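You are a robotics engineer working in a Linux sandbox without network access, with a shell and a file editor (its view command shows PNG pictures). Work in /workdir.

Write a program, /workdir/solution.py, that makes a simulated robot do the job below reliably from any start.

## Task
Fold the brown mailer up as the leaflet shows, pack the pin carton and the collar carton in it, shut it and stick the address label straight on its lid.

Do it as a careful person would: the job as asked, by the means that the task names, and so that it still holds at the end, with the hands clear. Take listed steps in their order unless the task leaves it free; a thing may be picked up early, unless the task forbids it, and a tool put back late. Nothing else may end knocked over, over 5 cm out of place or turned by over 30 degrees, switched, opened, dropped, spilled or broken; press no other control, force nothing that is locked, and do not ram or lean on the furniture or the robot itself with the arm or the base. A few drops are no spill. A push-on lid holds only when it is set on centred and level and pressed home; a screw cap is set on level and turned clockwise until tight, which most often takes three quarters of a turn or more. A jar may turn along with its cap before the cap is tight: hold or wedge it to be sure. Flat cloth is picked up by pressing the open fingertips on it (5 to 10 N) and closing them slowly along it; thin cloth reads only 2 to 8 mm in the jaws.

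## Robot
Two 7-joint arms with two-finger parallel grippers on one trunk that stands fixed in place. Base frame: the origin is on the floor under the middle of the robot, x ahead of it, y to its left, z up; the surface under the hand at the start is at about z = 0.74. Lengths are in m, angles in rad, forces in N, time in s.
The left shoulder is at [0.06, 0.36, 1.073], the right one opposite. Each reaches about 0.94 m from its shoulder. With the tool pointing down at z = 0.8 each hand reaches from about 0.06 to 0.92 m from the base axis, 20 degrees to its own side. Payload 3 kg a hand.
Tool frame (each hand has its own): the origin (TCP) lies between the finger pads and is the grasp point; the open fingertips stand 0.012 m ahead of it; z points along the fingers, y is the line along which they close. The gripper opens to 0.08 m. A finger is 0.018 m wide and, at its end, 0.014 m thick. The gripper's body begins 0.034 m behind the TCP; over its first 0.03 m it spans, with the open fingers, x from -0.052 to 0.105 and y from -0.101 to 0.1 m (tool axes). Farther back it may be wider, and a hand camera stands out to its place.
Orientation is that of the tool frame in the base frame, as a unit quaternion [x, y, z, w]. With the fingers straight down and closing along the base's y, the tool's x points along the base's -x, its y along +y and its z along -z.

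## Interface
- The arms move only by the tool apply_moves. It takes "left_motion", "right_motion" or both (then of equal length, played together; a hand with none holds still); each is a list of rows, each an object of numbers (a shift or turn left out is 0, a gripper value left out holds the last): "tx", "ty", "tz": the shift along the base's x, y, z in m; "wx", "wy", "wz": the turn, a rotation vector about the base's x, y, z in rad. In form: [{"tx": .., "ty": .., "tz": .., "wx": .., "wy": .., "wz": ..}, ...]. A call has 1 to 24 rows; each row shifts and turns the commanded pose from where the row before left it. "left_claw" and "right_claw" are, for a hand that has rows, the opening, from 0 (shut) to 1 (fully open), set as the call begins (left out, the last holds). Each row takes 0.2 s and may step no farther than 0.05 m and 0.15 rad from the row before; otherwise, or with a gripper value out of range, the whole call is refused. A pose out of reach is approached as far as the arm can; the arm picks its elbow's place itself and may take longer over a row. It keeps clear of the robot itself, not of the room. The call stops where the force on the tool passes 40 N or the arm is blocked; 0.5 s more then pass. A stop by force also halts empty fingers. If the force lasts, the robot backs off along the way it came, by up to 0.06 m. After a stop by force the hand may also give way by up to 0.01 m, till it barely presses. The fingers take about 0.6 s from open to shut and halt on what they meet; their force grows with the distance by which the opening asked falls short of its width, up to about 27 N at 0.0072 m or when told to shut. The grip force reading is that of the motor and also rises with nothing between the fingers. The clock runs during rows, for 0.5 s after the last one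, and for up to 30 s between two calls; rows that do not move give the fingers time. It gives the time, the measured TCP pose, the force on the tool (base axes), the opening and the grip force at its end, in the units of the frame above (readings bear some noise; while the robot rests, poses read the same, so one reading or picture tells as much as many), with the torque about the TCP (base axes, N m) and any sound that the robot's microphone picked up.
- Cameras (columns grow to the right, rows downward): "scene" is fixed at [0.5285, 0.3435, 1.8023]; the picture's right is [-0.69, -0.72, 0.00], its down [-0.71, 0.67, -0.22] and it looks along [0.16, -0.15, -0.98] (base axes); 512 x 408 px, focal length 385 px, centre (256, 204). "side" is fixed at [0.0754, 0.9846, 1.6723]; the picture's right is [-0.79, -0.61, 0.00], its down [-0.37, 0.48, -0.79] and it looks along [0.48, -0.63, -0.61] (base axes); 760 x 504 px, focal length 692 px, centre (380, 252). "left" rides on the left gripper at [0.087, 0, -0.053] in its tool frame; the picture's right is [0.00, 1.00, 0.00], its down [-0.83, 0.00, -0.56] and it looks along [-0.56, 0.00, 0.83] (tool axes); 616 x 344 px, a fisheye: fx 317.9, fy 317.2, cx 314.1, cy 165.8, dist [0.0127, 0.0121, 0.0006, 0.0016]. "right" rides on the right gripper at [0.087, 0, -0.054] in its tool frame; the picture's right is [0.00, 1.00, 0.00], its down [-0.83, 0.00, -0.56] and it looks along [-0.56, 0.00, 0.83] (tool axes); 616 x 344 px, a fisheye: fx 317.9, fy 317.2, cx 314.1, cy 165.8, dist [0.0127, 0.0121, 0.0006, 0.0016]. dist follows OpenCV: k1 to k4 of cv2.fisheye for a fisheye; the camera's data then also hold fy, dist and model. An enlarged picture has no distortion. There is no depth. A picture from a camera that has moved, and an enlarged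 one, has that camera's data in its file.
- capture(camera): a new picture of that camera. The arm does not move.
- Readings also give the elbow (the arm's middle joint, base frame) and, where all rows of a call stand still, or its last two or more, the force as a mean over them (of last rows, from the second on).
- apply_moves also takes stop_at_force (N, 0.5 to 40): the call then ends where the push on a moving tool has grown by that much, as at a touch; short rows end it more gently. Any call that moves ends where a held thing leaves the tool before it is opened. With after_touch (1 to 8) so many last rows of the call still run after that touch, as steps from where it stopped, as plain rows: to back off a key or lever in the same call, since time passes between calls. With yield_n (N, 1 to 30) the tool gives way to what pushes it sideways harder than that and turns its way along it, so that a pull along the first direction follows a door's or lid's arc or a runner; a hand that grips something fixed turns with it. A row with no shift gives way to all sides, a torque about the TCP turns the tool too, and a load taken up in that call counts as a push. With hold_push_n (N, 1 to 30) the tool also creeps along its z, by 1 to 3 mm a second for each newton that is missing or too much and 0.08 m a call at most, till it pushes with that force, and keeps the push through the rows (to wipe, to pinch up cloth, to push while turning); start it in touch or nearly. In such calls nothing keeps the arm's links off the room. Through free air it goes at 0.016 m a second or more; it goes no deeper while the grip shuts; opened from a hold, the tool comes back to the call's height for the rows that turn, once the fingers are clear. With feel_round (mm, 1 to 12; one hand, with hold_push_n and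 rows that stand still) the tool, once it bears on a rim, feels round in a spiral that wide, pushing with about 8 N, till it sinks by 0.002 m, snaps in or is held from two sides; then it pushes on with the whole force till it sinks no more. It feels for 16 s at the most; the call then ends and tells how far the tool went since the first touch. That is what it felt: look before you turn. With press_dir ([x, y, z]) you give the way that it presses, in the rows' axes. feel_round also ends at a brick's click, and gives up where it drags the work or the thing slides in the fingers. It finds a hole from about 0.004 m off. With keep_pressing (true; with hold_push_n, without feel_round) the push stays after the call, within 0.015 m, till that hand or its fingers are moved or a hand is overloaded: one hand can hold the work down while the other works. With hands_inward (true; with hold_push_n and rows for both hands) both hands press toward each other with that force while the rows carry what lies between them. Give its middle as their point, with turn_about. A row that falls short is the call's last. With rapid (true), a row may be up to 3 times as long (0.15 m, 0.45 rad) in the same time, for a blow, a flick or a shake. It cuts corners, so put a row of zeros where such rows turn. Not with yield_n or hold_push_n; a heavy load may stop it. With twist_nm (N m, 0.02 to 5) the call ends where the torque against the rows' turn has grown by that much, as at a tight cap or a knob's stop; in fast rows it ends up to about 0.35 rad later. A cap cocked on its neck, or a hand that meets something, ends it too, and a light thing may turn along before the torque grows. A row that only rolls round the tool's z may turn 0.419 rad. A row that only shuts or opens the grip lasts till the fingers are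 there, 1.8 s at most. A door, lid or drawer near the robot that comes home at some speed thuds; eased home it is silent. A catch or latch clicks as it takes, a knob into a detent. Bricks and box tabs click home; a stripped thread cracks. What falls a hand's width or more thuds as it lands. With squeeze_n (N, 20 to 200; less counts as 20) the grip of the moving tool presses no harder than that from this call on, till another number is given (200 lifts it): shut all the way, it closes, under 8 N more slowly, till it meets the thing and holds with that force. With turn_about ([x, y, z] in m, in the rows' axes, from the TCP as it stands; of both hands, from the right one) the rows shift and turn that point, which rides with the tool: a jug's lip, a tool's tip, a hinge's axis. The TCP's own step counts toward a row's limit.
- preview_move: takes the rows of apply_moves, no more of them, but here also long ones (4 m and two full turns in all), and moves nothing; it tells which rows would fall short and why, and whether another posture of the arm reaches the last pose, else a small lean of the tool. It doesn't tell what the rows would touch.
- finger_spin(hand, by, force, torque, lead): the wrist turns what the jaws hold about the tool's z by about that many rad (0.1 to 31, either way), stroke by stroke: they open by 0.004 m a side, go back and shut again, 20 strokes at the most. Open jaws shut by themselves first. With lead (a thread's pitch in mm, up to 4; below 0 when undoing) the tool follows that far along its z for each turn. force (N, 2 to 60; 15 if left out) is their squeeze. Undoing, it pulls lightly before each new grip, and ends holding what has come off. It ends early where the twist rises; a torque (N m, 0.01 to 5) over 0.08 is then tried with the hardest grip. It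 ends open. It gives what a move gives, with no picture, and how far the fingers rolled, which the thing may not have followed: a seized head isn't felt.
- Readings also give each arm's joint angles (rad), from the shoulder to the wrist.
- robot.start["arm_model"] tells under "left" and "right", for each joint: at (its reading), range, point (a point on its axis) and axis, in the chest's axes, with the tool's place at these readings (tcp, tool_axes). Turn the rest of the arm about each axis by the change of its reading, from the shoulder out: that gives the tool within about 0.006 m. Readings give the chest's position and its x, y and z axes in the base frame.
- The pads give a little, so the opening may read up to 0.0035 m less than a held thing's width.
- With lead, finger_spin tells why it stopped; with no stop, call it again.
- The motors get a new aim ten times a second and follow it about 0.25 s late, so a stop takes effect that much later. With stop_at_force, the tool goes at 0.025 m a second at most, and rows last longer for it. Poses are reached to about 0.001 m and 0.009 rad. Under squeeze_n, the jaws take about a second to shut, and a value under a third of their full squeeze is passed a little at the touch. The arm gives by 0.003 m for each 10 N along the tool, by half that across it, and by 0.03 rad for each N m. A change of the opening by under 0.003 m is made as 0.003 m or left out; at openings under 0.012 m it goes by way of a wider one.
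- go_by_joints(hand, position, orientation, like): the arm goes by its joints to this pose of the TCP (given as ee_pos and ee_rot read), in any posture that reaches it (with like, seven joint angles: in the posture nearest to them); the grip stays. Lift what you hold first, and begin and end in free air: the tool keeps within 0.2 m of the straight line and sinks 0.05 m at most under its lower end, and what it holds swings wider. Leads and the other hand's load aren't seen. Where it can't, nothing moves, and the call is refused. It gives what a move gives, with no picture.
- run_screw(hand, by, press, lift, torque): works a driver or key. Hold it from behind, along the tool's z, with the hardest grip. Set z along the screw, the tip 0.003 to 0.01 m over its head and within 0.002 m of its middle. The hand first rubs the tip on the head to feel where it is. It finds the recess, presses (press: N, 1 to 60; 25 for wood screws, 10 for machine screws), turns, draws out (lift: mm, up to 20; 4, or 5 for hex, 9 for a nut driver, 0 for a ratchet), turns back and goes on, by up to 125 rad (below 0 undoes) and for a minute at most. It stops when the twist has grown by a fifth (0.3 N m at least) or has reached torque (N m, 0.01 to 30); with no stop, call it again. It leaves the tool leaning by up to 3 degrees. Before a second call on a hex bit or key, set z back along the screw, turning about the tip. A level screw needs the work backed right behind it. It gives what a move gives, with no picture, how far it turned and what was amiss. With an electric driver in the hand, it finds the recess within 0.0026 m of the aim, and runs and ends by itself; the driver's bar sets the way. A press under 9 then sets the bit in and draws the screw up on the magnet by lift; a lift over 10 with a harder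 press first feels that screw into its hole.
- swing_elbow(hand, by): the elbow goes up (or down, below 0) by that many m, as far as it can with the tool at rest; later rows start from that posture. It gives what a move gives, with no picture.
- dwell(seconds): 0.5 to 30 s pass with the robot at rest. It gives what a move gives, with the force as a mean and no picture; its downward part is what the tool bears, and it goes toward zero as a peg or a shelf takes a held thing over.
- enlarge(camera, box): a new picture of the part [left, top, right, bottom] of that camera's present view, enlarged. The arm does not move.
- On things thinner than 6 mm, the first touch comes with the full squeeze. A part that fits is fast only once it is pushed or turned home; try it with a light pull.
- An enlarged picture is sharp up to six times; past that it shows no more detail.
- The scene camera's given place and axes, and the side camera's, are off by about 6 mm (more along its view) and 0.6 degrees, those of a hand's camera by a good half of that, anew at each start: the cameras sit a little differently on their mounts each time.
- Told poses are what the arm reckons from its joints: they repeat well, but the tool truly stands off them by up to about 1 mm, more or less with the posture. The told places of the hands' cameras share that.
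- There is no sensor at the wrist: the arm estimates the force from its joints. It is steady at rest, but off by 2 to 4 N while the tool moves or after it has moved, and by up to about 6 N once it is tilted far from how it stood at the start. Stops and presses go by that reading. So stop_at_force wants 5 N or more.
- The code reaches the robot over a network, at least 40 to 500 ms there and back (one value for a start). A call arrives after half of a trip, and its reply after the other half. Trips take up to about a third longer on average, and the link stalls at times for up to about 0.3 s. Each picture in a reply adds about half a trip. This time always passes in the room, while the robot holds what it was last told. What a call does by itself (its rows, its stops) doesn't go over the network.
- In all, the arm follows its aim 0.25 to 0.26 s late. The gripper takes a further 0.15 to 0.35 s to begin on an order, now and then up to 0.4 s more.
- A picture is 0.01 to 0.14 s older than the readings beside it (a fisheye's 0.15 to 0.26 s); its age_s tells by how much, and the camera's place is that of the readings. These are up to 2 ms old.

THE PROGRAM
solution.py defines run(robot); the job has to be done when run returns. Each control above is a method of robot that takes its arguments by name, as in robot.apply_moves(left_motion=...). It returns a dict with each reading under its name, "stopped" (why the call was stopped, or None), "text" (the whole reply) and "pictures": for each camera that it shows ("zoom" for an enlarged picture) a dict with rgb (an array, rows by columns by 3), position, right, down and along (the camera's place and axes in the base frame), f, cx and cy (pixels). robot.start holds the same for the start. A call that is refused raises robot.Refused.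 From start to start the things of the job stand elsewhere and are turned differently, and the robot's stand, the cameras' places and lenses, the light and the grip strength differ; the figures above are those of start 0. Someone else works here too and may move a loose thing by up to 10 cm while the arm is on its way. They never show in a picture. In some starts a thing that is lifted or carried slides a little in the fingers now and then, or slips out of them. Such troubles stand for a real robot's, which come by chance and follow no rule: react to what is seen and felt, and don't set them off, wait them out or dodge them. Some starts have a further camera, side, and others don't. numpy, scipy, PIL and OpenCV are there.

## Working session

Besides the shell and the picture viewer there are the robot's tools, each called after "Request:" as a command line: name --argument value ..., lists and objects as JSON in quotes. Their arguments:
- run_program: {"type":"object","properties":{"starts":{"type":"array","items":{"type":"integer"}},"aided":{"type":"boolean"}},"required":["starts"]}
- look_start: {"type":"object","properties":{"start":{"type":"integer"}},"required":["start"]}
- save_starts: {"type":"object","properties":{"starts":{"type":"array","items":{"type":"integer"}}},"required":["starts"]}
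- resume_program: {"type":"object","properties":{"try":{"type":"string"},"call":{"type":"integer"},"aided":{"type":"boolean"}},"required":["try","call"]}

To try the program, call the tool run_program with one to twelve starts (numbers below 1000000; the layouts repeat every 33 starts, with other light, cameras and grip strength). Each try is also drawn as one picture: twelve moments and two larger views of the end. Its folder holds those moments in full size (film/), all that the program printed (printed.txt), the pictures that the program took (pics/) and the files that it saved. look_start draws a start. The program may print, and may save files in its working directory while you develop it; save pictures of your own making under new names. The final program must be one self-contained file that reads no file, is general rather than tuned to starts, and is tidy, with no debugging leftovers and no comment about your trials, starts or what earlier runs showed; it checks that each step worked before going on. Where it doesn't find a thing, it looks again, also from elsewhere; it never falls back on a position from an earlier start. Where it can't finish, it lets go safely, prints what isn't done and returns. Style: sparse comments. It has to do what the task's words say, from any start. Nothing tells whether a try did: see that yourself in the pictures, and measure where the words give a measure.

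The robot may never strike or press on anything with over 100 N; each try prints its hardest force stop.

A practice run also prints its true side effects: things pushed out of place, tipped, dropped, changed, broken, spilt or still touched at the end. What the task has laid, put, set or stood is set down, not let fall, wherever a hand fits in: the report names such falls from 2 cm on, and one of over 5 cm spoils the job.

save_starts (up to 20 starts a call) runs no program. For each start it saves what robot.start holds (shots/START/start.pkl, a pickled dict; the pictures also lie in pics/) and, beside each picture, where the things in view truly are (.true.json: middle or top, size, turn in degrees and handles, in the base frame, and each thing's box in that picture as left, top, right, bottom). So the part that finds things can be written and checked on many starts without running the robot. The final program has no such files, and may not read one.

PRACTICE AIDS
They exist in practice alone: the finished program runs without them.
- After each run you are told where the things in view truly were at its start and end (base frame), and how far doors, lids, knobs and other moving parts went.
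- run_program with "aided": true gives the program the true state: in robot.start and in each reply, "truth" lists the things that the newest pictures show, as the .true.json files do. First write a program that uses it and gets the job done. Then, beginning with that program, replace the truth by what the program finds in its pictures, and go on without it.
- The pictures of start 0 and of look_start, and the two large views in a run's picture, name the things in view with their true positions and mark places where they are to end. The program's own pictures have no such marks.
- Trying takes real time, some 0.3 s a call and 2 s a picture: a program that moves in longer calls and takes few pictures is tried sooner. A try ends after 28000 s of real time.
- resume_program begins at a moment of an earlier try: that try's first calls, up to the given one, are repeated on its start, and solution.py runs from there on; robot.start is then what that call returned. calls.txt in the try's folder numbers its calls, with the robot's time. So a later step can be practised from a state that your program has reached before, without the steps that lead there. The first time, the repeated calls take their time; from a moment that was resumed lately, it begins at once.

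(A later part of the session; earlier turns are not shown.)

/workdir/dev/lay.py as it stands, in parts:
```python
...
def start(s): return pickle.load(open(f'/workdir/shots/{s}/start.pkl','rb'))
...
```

View /workdir/dev/a.png

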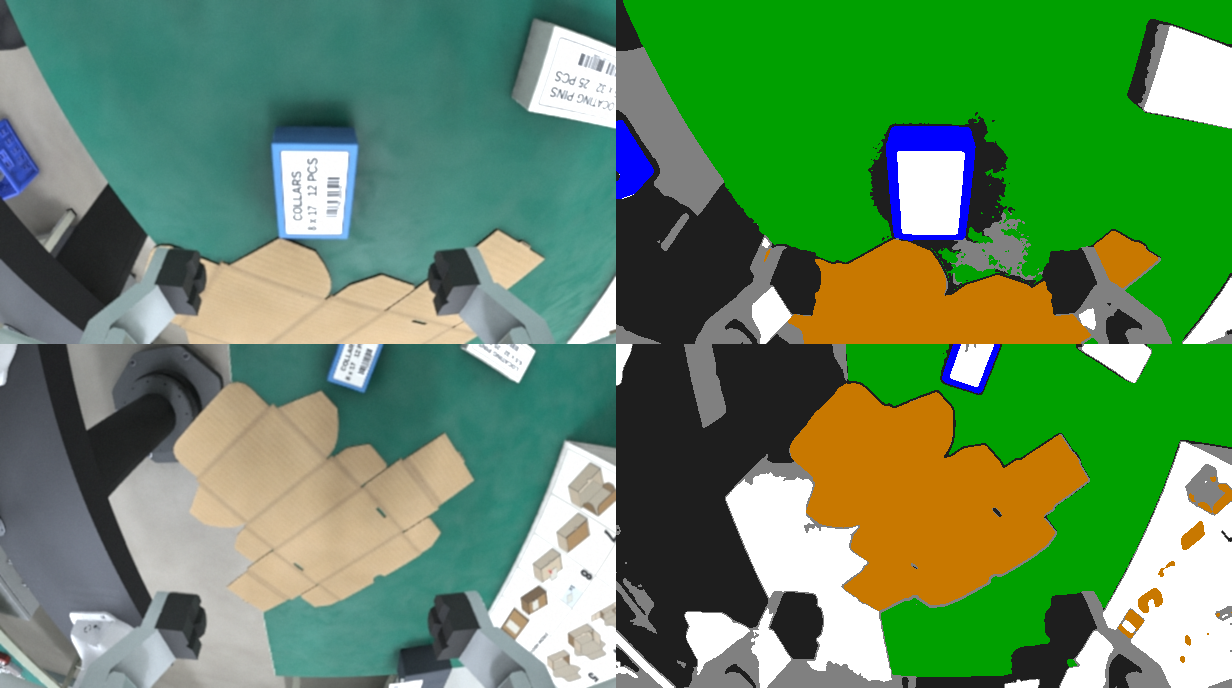

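```bash
cd /workdir; grep -h "STOPPED" runs/0[23]*/printed.txt | sed 's/.*STOPPED//' | sed 's/[0-9.]\+/N/g' | sort | uniq -c | sort -rn | head -8; grep -h "\]>" runs/0[23]*/printed.txt | sed 's/.*\]>//' | sed 's/-\?[0-9.]\+/N/g' | sort | uniq -c | sort -rn | head -12; python3 -c "
import sys; sys.path.insert(0,'dev'); from lay import *
print(start(0)['arm_model']['right']['range'])"; for r in 024 032 034; do grep -v '^[ .]*$' runs/$r*/printed.txt | tail -2 | cut -c1-260; done; ls runs/032*/; grep -v '^[ .]*$' runs/021*/printed.txt | cut -c1-200 | tail -4
```

```text
     12  stopped in row N (left hand): the force on the tool passed its limit at N N (the readings are from after the stop); the commanded pose is now the mea
      6  stopped in row N (left hand): the held thing left the tool; the commanded pose is now the measured one
      4  stopped in row N (right hand): the held thing left the tool; the commanded pose is now the measured one
      1  stopped in row N (right hand): the force on the tool passed its limit at N N (the readings are from after the stop); the commanded pose is now the me
      1  stopped in row N (left hand): the force on the tool passed its limit at N N (the readings are from after the stop); the commanded pose is now the me
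      6  right hand out of reach, approached as far as the arm can: row N (row N: joint N, N at its end (N is at the shoulder); short by N m and N rad)
      4  heard: click
      1  right hand out of reach, approached as far as the arm can: row N (row N: the arm would meet the other arm; short by N m and N rad)
      1  left hand out of reach, approached as far as the arm can: row N (row N: joint N, N at its end (N is at the shoulder); short by N m and N rad)
[[-2.86234, 2.86234], [-1.72788, 1.72788], [-2.86234, 2.86234], [0.10472, 3.03687], [-2.86234, 2.86234], [-0.57596, 3.12414], [-3.64774, 2.07694]]
[86] free t=362 L e[-0 0 0] F[0 -1 -1] w80 R e[1 -1 1] F[2 0 2] w3 M -0,-2,2 0 t0 bw=78 fw=90 lfe=88
[92] done t=374 L e[0 1 0] F[-1 -1 0] w80 R e[0 0 0] F[0 -1 -1] w30 M -0,-2,1 0 t0 bw=78? fw=88? lbe=87 lfe=88 rbe=87 rfe=88 tf=17
[47] free z=130.1 w=40.3 g=0.0 t=582 L e[0 0 0] F[0 -0 1] w40 R e[-0 -1 -13] F[-0 -1 1] w30 M 1,1,2 0 t0 bw=89? fw=90? liw=86 low=90 lwt=94 riw=86? row=90? rwt=93
[49] end t=588 L e[0 0 0] F[2 -0 -0] w40 R e[-0 -1 -13] F[1 -1 1] w30 M 0,2,1 -1 t0 bw=89 fw=90 lbe=89? lfe=89 liw=86? low=90? lwt=94 rfe=89 riw=87 row=90 rwt=93 tf=16
[101] free t=840 L e[1 -1 -1] F[2 0 -4] w45 R e[-0 -0 0] F[1 1 1] w36 M -1,-60,68 0 t13 bw=88 llw=93 lid=-15 rlw=93 tf=91
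[104] end t=856 L e[0 -0 -0] F[0 0 -4] w45 R e[0 0 0] F[2 0 -0] w36 M -251,-73,177 0 t13 bw=87 fw=90? lbe=89 lfe=89? liw=88 llw=93 low=90? lwt=91 lid=-15 riw=89 rlw=93 row=90 rwt=90 tf=91
calls.txt
film
film.png
pics
printed.txt
solution.py
zz.png
[38] 140 t=130 L e[-1 2 2] F[-2 5 4] w40 R e[0 1 -0] F[-4 -8 30] w71 M 1,-1,1 0 t0 bw=136 fw=88 lfe=-19 rfe=-19? tf=17?
[40] 164 t=137 L e[-1 3 6] F[-8 8 18] w40 R e[0 1 -0] F[-4 -7 29] w71 M 1,-1,1 0 t0 bw=148 fw=86 lbe=-28 lfe=-19 rbe=-28 rfe=-19? tf=17?
[43] back t=143 L e[-2 -0 -0] F[-1 0 -2] w40 R e[0 1 -0] F[-4 -7 29] w71 M 1,-1,2 0 t0 bw=87 fw=86 lbe=-13 lfe=-19 rbe=-13 rfe=-19? tf=17?
[45] free t=148 L e[-1 -0 0] F[-1 0 0] w40 R e[0 0 0] F[-3 -1 1] w70 M 1,-1,2 0 t0 bw=87 fw=86 lbe=-13 lfe=-19 rbe=-13? rfe=-19? tf=17
```

```bash
cd /workdir; for r in 021 024 032 034 035 037; do echo "# $r"; sed -n '/^def run/,$p' runs/$r*/solution.py; done
```

```text
# 021
def run(robot):
    A = Arms(Spy(robot)); M = true_frame()
    fold_front(A, true_frame())
    fold_back(A, true_frame())
    done()
# 024
def run(robot):
    A = Arms(Spy(robot)); A.wait(0.5); M = true_frame()
    A.ready("right", [WORLD.pose([480, -300, 1000], hand_rot(180))])
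    F = Frame(570, 170, 740, -90)
    turn_box(A, M, F)
    M = true_frame()
    for s in (1, -1):
        print(take_wall(A, M, -s))
        start_back_ear(A, M, s)
        fold_ear(A, M, s, 1, 155)
        fold_ear(A, M, s, -1, 147)
        A.ready(SIDE_HAND[s], [M.pose([s * 250, -50, 300], hand_rot(-90))])
        leave_wall(A, SIDE_HAND[-s])
        A.ready(SIDE_HAND[-s], [M.pose([-s * 250, -50, 300], hand_rot(-90))]); rep(A, M, 'done')
    zoom(A, 'scene', M.point([0, 0, 50]), 250, 'zz')
    done()
# 032
def run(robot):
    A = Arms(Spy(robot)); A.wait(0.5); M = Frame(569, 171, 740, -90)
    seat_tab(A, M, 1)
    print(A.last.keys())
    A.ready("left", [M.pose([-250, 0, 300], hand_rot(180))]); A.wait(0.5)
    M = true_frame()
    take_wall(A, M, 1)
    A.press("right", 20); rep(A, M, 'holding')
    raise_side(A, M, -1)
    roll_side(A, M, -1)
    A.ready("left", [M.pose([-250, -100, 300], hand_rot(180))]); rep(A, M, 'end')
    zoom(A, 'scene', M.point([0, 0, 25]), 130, 'zz')
    done()
# 034
def run(robot):
    A = Arms(Spy(robot)); A.wait(0.5)
    A.ready("right", [WORLD.pose([500, -150, 1000], hand_rot(180))]); A.wait(0.5)
    M = true_frame()
    pack(A, M, 'pin carton', -22)
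    pack(A, M, 'collar carton', 27)
    for s in (1, -1):
        holder = SIDE_HAND[-s]
        print(take_side(A, M, -s)); A.press(holder, 15)
        fold_wing(A, M, s)
        A.ready(SIDE_HAND[s], [M.pose([s * 250, -50, 300], hand_rot(90 - 90 * s))])
        leave_side(A, M, -s)
        A.ready(holder, [M.pose([-s * 250, -50, 300], hand_rot(90 + 90 * s))]); rep(A, M, 'end')
    M = true_frame()
    fold_tuck(A, M, "left")
    shut_lid(A, M, "left")
    A.ready("left", [M.pose([-250, -50, 300], hand_rot(180))]); A.wait(10); rep(A, M, 'end')
    zoom(A, 'side', M.point([0, 0, 60]), 150, 'zz')
    done()
# 035
def run(robot):
    A = Arms(Spy(robot)); A.wait(0.5)
    M = true_frame()
    shut_lid(A, M, "left")
    A.ready("left", [M.pose([-250, -50, 300], hand_rot(180))]); A.wait(10); rep(A, M, 'end')
    zoom(A, 'side', M.point([0, 0, 60]), 150, 'zz')
    done()
# 037
def run(robot):
    A = Arms(Spy(robot)); A.wait(0.5)
    M = true_frame()
    t = TRUTH['address label']; L = Frame(*np.array(t['centre']) * 1000, t['yaw'])
    take_label(A, L, label_rot(30, 0, 0))
    done()
```

```bash
cd /workdir; for r in 028 029 030 031; do echo "# $r"; sed -n '/^def run/,$p' runs/$r*/solution.py; done; grep -v '^[ .]*$' runs/030*/printed.txt | cut -c1-220 | head -8;  grep -v '^[ .]*$' runs/035*/printed.txt | cut -c1-200 | tail -12
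```

```text
# 028
def run(robot):
    A = Arms(Spy(robot)); A.wait(0.5); M = Frame(568, 171, 740, -90); s = 1; hand = "right"
    only = 'fw bw row rwt riw rbe rfe'
    def pad_at(u, z, opening):
        return M.pose([s * (u + opening / 2), -8, z], hand_rot(-90))
    rep(A, M, 'begin', only)
    A.move({hand: pad_at(72, 27, 19)}, speed=25, jaws={hand: 19}, rest=2); rep(A, M, '19', only)
    A.move({hand: pad_at(77, 29, 14)}, speed=25, jaws={hand: 14}, rest=2); rep(A, M, '14', only)
    A.move({hand: pad_at(80, 29, 10)}, speed=25, jaws={hand: 0}, rest=4); rep(A, M, 'shut', only)
    zoom(A, 'side', M.point([s * 75, 0, 15]), 50, 'z1')
    A.move({hand: pad_at(80, 23, 10)}, speed=10, rest=2); rep(A, M, 'down', only)
    A.grip(hand, 12); rep(A, M, '12', only)
    A.grip(hand, 40); rep(A, M, 'open', only)
    A.move({hand: pad_at(65, 130, 40)}); rep(A, M, 'free', only)
    A.ready("right", [M.pose([250, -50, 300], hand_rot(-90))])
    zoom(A, 'side', M.point([s * 75, 0, 25]), 70, 'zz')
    done()
# 029
def run(robot):
    A = Arms(Spy(robot)); A.wait(0.5); M = Frame(569, 171, 740, -90); s = 1; hand = "right"
    only = 'fw bw row rwt riw rbe rfe'
    def pad_at(u, z, opening):
        return M.pose([s * (u + opening / 2), -8, z], hand_rot(-90))
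    rep(A, M, 'begin', only)
    for z in (22, 20, 18, 16, 14, 12, 10):
        A.move({hand: pad_at(65, z, 40)}, speed=10, rest=2); rep(A, M, f'z{z} {M.local(A.at(hand))[2]:.1f}', only)
        if A.force(hand)[2] > 30: break
    A.move({hand: pad_at(65, 130, 40)}); rep(A, M, 'free', only)
    A.ready("right", [M.pose([250, -50, 300], hand_rot(-90))]); rep(A, M, 'free', only)
    zoom(A, 'side', M.point([s * 75, 0, 25]), 70, 'zz')
    done()
# 030
def run(robot):
    A = Arms(Spy(robot)); A.wait(0.5); M = Frame(569, 171, 740, -90); s = 1; hand = "right"
    only = 'fw bw row rwt riw rbe rfe'
    def pad_at(u, z, opening):
        return M.pose([s * (u + opening / 2), -8, z], hand_rot(-90))
    def R(tag): rep(A, M, f'{tag} z={M.local(A.at(hand))[2]:.1f} w={A.width(hand):.1f} g={A.last[hand + "_grasp_force"]}', only)
    R('begin')
    for w in (10.5, 10, 9.5, 9, 8.5):
        A.move({hand: pad_at(84.8 - 7, 24, 14)}, speed=20, jaws={hand: 14}, rest=3)
        A.move({hand: pad_at(84.8 - w / 2, 24, w)}, speed=20, jaws={hand: w}, rest=6); R(f'w{w}')
        for z in (20, 15):
            A.move({hand: pad_at(84.8 - w / 2, z, w)}, speed=10, rest=2); R(f'  z{z}')
        if TRUTH['right wall top']['now'] > 80: break
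    A.grip(hand, 40); R('open')
    A.move({hand: pad_at(65, 130, 40)}); rep(A, M, 'free', only)
    A.ready("right", [M.pose([250, -50, 300], hand_rot(-90))]); rep(A, M, 'free', only)
    zoom(A, 'side', M.point([s * 75, 0, 25]), 70, 'zz')
    done()
# 031
def run(robot):
    A = Arms(Spy(robot)); A.wait(0.5); M = Frame(569, 171, 740, -90)
    seat_tab(A, M, 1)
    print(A.last.keys())
    A.ready("left", [M.pose([-250, 0, 300], hand_rot(180))]); A.wait(0.5)
    M = true_frame()
    take_wall(A, M, 1)
    A.press("right", 20); rep(A, M, 'holding')
    raise_side(A, M, -1)
    roll_side(A, M, -1)
    A.ready("left", [M.pose([-250, -100, 300], hand_rot(180))]); rep(A, M, 'end')
    zoom(A, 'scene', M.point([0, 0, 25]), 130, 'zz')
    done()
[1] begin z=27.1 w=40.0 g=0.1 t=483 L e[0 0 0] F[-0 -2 1] w30 R e[0 0 0] F[2 -1 1] w40 M 0,0,1 0 t0 bw=86 fw=88 rbe=90 rfe=90 riw=109 row=90 rwt=70
[3] w10.5 z=21.8 w=12.0 g=7.0 t=487 L e[-0 -0 0] F[-0 -2 1] w30 R e[-0 -0 -2] F[2 -2 6] w12 M 1,-0,1 0 t0 bw=86 fw=88 rbe=89 rfe=90 riw=106 row=90 rwt=70
[4]   z20 z=21.8 w=12.0 g=6.8 t=489 L e[0 -0 0] F[-0 -2 1] w30 R e[-0 -0 2] F[4 -5 14] w12 M 1,-0,1 0 t0 bw=86 fw=88 rbe=89 rfe=90 riw=107 row=90 rwt=70
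[5]   z15 z=21.6 w=12.0 g=7.3 t=491 L e[0 -0 0] F[-0 -2 1] w30 R e[-0 0 7] F[8 -9 24] w12 M 1,-0,1 0 t0 bw=86 fw=88 rbe=90 rfe=90 riw=106 row=90 rwt=70
  [7] STOPPED stopped in row 7 (right hand): the held thing left the tool; the commanded pose is now the measured one
   [7]> heard: click
[7] w10 z=20.9 w=9.6 g=1.8 t=497 L e[0 0 0] F[-0 -2 1] w30 R e[0 0 0] F[2 -1 1] w10 M 0,0,2 0 t0 bw=88 fw=88 rbe=90 rfe=90 riw=100 row=90 rwt=81
[8]   z20 z=20.9 w=9.6 g=1.5 t=498 L e[0 0 0] F[-0 -2 1] w30 R e[-0 0 1] F[2 -0 2] w10 M -1,1,1 0 t0 bw=88 fw=88 rbe=90 rfe=90 riw=99 row=90 rwt=81
[9] 50 t=814 L e[1 1 4] F[0 1 6] w52 R e[-0 -0 0] F[1 -1 -1] w36 M 0,0,1 0 t0 bw=91 llw=93 lid=43 rlw=93 tf=115
[10] 57 t=816 L e[-0 2 4] F[0 0 8] w61 R e[0 -0 0] F[2 -1 -1] w36 M 0,0,1 0 t0 bw=91 llw=93 lid=46 rlw=93 tf=116
[11] 66 t=817 L e[0 1 4] F[0 -0 9] w60 R e[0 -0 0] F[2 -1 -1] w36 M 0,0,1 0 t0 bw=91 llw=93 lid=56 rlw=93 tf=114
[12] z76 76.2 t=820 L e[0 0 0] F[-1 2 1] w60 R e[-0 -0 0] F[2 -1 -1] w36 M 0,0,1 0 t0 bw=91 llw=93 lid=77 rlw=93 tf=101
[13] z72 72.8 t=822 L e[-0 0 1] F[-0 0 -1] w43 R e[-0 -0 0] F[2 -1 -1] w36 M -0,-1,1 0 t0 bw=91 llw=93 lid=83 rlw=93 tf=96
[14] z68 68.7 t=824 L e[0 -1 1] F[-1 0 -0] w32 R e[0 -0 0] F[1 -1 -1] w36 M -0,-1,1 0 t0 bw=91 llw=93 lid=87 rlw=93 tf=93
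[15] z65 66.4 t=825 L e[0 0 1] F[0 1 2] w32 R e[-0 -0 0] F[1 -1 -1] w36 M -0,-1,1 0 t0 bw=91 llw=93 lid=89 rlw=93 tf=91
[16] z62 63.2 t=826 L e[0 -0 1] F[-0 0 2] w32 R e[-0 -0 0] F[2 -1 -1] w36 M -0,-1,1 0 t0 bw=91 llw=93 lid=91 rlw=93 tf=88
[17] z58 62.4 t=828 L e[0 0 4] F[-2 -3 10] w31 R e[-0 -0 0] F[2 -1 -1] w36 M -0,-1,1 0 t0 bw=91 llw=93 lid=92 rlw=93 tf=88
[19] up t=836 L e[-0 -0 0] F[-0 1 -1] w32 R e[-0 -0 0] F[1 -1 -1] w36 M -0,-1,1 0 t0 bw=91 llw=93 lid=92 rlw=93 tf=88
[20] free t=838 L e[-0 -0 0] F[0 1 0] w32 R e[-0 0 0] F[1 0 -1] w36 M -0,-1,1 0 t0 bw=91 llw=93 lid=92 rlw=93 tf=88
[23] end t=852 L e[0 0 0] F[2 1 -0] w32 R e[-0 -0 0] F[0 0 -1] w36 M -0,-1,1 0 t0 bw=91? fw=89? lbe=90 lfe=89 liw=86 llw=93 low=90 lwt=93 lid=92? riw=88 rlw=93 row=90 rwt=92 tf=88?
```

```bash
cd /workdir; for r in 026 027; do echo "# $r"; sed -n '/^def run/,$p' runs/$r*/solution.py; done; grep -v '^[ .]*$' runs/027*/printed.txt | cut -c1-200 | head -14;  grep -v '^[ .]*$' runs/032*/printed.txt | cut -c1-200 | tail -16 | head -14; cp src/w*.py src/dbg.py old/
```

```text
# 026
def run(robot):
    A = Arms(Spy(robot)); A.wait(0.5); M = Frame(568, 171, 740, -90); s = 1; hand = "right"
    only = 'fw bw row rwt riw rbe rfe'
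    def pad_at(u, z, opening):
        return M.pose([s * (u + opening / 2), -8, z], hand_rot(-90))
    A.move({hand: pad_at(77.5, 24, 14)}, speed=25, jaws={hand: 14}, rest=3); rep(A, M, '14', only)
    for z in (22, 20, 18, 16, 14, 12):
        A.move({hand: pad_at(77.5, z, 14)}, speed=10, rest=2); rep(A, M, f'z{z}', only)
        if A.force(hand)[2] > 20: break
    A.grip(hand, 0, 6); rep(A, M, 'shut', only)
    zoom(A, 'side', M.point([s * 70, 0, 50]), 100, 'z1')
    A.move({hand: pad_at(77.5, 22, 14)}, speed=10, jaws={hand: 40}, rest=3); rep(A, M, 'open', only)
    A.move({hand: pad_at(65, 130, 40)}); rep(A, M, 'free', only)
    A.ready("right", [M.pose([250, -50, 300], hand_rot(-90))])
    zoom(A, 'scene', M.point([0, 0, 50]), 150, 'zz')
    done()
# 027
def run(robot):
    A = Arms(Spy(robot)); A.wait(0.5)
    for s in (1, -1):
        M = true_frame()
        holder = SIDE_HAND[-s]
        take_wall(A, M, -s)
        A.move({holder: A.shifted(holder, [0, 0, -6])}, speed=20, rest=2); rep(A, M, 'holding', 'fw bw')
        raise_side(A, M, s)
        if s > 0: square_back(A, M, SIDE_HAND[s], s)
        roll_side(A, M, s)
        A.ready(SIDE_HAND[s], [M.pose([s * 250, -50, 300], hand_rot(-90))])
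        A.ready(holder, [M.pose([-s * 250, -50, 300], hand_rot(-90))])
        zoom(A, 'scene', M.point([0, 0, 50]), 200, f'zz{s}'); rep(A, M, 'end')
    done()
[6] holding t=388 L e[-0 0 5] F[2 -4 19] w3 R e[-1 -1 0] F[1 1 0] w30 M -0,-1,2 0 t0 bw=78 fw=90
[12] push z0=0.6 t=401 L e[-3 1 6] F[-5 -2 1] w3 R e[3 1 -0] F[10 0 2] w0 M -3,0,2 0 t0 bw=77 fw=90 lbe=87 lfe=88 rbe=87? rfe=88 tf=17?
[13] up t=406 L e[-3 1 6] F[-7 -2 1] w3 R e[2 1 1] F[7 0 3] w0 M -3,0,2 0 t0 bw=77 fw=90 lbe=87 lfe=88 rbe=87 rfe=88 riw=28 rwt=14 tf=17?
[14] off t=409 L e[0 0 6] F[1 -0 -1] w3 R e[0 -0 -1] F[1 1 -0] w0 M 0,0,2 0 t0 bw=77 fw=90 lbe=87 lfe=88 rbe=87? rfe=88 riw=9 tf=17?
[15] under t=412 L e[-1 1 6] F[-2 0 2] w3 R e[1 0 0] F[3 1 3] w0 M -1,0,2 0 t0 bw=77 fw=90 lbe=87 lfe=88 rbe=87 rfe=88 riw=24 row=2 rwt=11 tf=17?
[16] 40 t=414 L e[-0 1 5] F[-1 -1 2] w3 R e[-0 0 -0] F[1 0 1] w0 M 0,0,2 0 t0 bw=77 fw=90 lbe=87 lfe=88 rbe=87 rfe=88 riw=20 row=28 rwt=9
[17] 70 t=416 L e[-1 1 5] F[0 0 1] w3 R e[-0 1 -0] F[3 -1 3] w0 M 0,0,2 0 t0 bw=77? fw=90 lbe=87 lfe=88 rbe=87 rfe=88 riw=19 row=59 rwt=8
[18] 104 t=419 L e[-1 1 5] F[-1 -0 1] w3 R e[-0 0 0] F[2 1 3] w0 M 0,0,2 0 t0 bw=77? fw=90 lbe=87 lfe=88 rbe=90 rfe=90 riw=22 row=90 rwt=11
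[20] let go t=427 L e[-0 1 5] F[-0 -0 0] w3 R e[-0 0 -0] F[1 -1 2] w0 M 0,0,2 0 t0 bw=77 fw=90 lbe=87 lfe=88 rbe=90? rfe=88 riw=11 row=90?
[24] squared t=438 L e[-0 0 5] F[1 -2 1] w3 R e[0 0 0] F[2 -0 0] w80 M 0,0,2 0 t0 bw=89 fw=90 lid=6 tf=20
[25] eased t=442 L e[-0 1 5] F[1 -0 1] w3 R e[-0 -1 -0] F[0 -1 0] w80 M 0,0,2 0 t0 bw=87 fw=90 tf=18
[30] up t=452 L e[-0 1 5] F[1 0 1] w3 R e[-0 -0 -0] F[4 1 1] w80 M 0,0,1 0 t0 bw=85? fw=90 lbe=87 lfe=88 rbe=89 rfe=89 riw=15 row=85 rwt=5
[31] 90 t=456 L e[-1 1 5] F[0 -1 2] w3 R e[-0 -0 0] F[3 -1 1] w80 M -1,0,2 0 t0 bw=85? fw=90 lbe=87 lfe=88 rbe=90 rfe=90 riw=22 row=90 rwt=67
[35] 45 t=464 L e[-0 0 5] F[-0 -2 1] w30 R e[-0 -0 0] F[1 -0 2] w52 M -1,0,1 0 t0 bw=85 fw=88 lbe=87? lfe=88 rbe=89 rfe=89 riw=29 row=88 rwt=97
[25] under t=526 L e[-1 -1 0] F[-2 1 2] w64 R e[1 1 -1] F[5 -2 19] w3 M 1,-0,2 0 t0 bw=89 fw=90 lbe=86? lfe=87 liw=26 low=3 lwt=9 rfe=89 riw=87 row=90 rwt=92 tf=16?
[26] 40 t=528 L e[0 -1 1] F[-1 -1 1] w64 R e[0 1 -2] F[5 -3 21] w3 M 1,-0,2 0 t0 bw=89 fw=90 lbe=86? lfe=87 liw=24 low=27 lwt=9 rfe=89 riw=87 row=90 rwt=92
[27] 70 t=530 L e[1 -1 0] F[-0 -3 0] w64 R e[0 1 -2] F[4 -2 19] w3 M 1,-0,2 0 t0 bw=89 fw=90 lbe=86? lfe=87 liw=24 low=57 lwt=9 rfe=89 riw=87 row=90 rwt=92
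[28] 104 t=533 L e[1 -1 -0] F[-1 -1 1] w64 R e[0 1 -2] F[4 -2 19] w3 M 1,-0,2 0 t0 bw=89 fw=90 lbe=86? lfe=90 liw=24 low=90 lwt=10 rfe=89 riw=87 row=90 rwt=92
[30] let go t=541 L e[0 -2 -0] F[0 -1 0] w64 R e[0 1 -2] F[4 -2 20] w3 M 0,0,2 0 t0 bw=89 fw=90 lbe=86? lfe=88 liw=13 low=90? rfe=89 riw=87 row=90 rwt=92
[34] up t=554 L e[0 0 0] F[-1 -0 -0] w80 R e[-0 1 -4] F[2 0 20] w3 M 0,0,2 0 t0 bw=89? fw=90 lbe=89 lfe=89 liw=18 low=84 lwt=5 rfe=89 riw=87 row=90 rwt=92
[35] 90 t=557 L e[1 0 1] F[-1 -0 2] w80 R e[-0 1 -4] F[2 0 20] w3 M 0,0,2 0 t0 bw=89? fw=90 lbe=90 lfe=90 liw=28 low=90 lwt=62 rfe=89 riw=87 row=90 rwt=92
[39] 45 t=564 L e[0 1 2] F[3 1 4] w52 R e[0 -1 -13] F[-0 0 0] w30 M 7,1,1 0 t0 bw=89 fw=90 lbe=89 lfe=89 liw=58 low=86 lwt=75 rfe=89? riw=86? row=90? rwt=93
[41] 24 t=568 L e[1 0 1] F[-1 -1 2] w24 R e[-0 -1 -13] F[-0 0 1] w30 M -2,0,1 0 t0 bw=89 fw=90 lbe=90 lfe=90 liw=61 low=90 lwt=98 rfe=89? riw=86? row=90? rwt=93
[43] 14 z=27.5 w=16.1 g=10.6 t=573 L e[-0 1 0] F[-0 -1 1] w16 R e[-0 -1 -13] F[-0 0 0] w30 M -3,0,2 0 t0 bw=89 fw=90 liw=94 low=90 lwt=76 riw=86? row=90? rwt=93
[44] shut z=27.0 w=9.1 g=17.7 t=576 L e[1 1 0] F[1 -1 -0] w9 R e[-0 -1 -13] F[-0 0 0] w30 M 1,1,2 0 t0 bw=89 fw=90 liw=110 low=90 lwt=70 riw=86? row=90? rwt=93
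   [45]> heard: click
[45]   z17 z=25.2 w=9.4 g=19.5 t=579 L e[1 1 8] F[-1 -7 19] w9 R e[0 -1 -12] F[-0 0 0] w30 M 1,1,1 0 t0 bw=89 fw=90 liw=100 low=90 lwt=81 riw=86? row=90? rwt=93
[46] open z=19.4 w=40.3 g=0.0 t=580 L e[1 1 5] F[1 -4 14] w40 R e[0 -1 -12] F[-0 1 0] w30 M 1,1,2 0 t0 bw=89 fw=90 liw=86 low=90 lwt=94 riw=86? row=90? rwt=93
```

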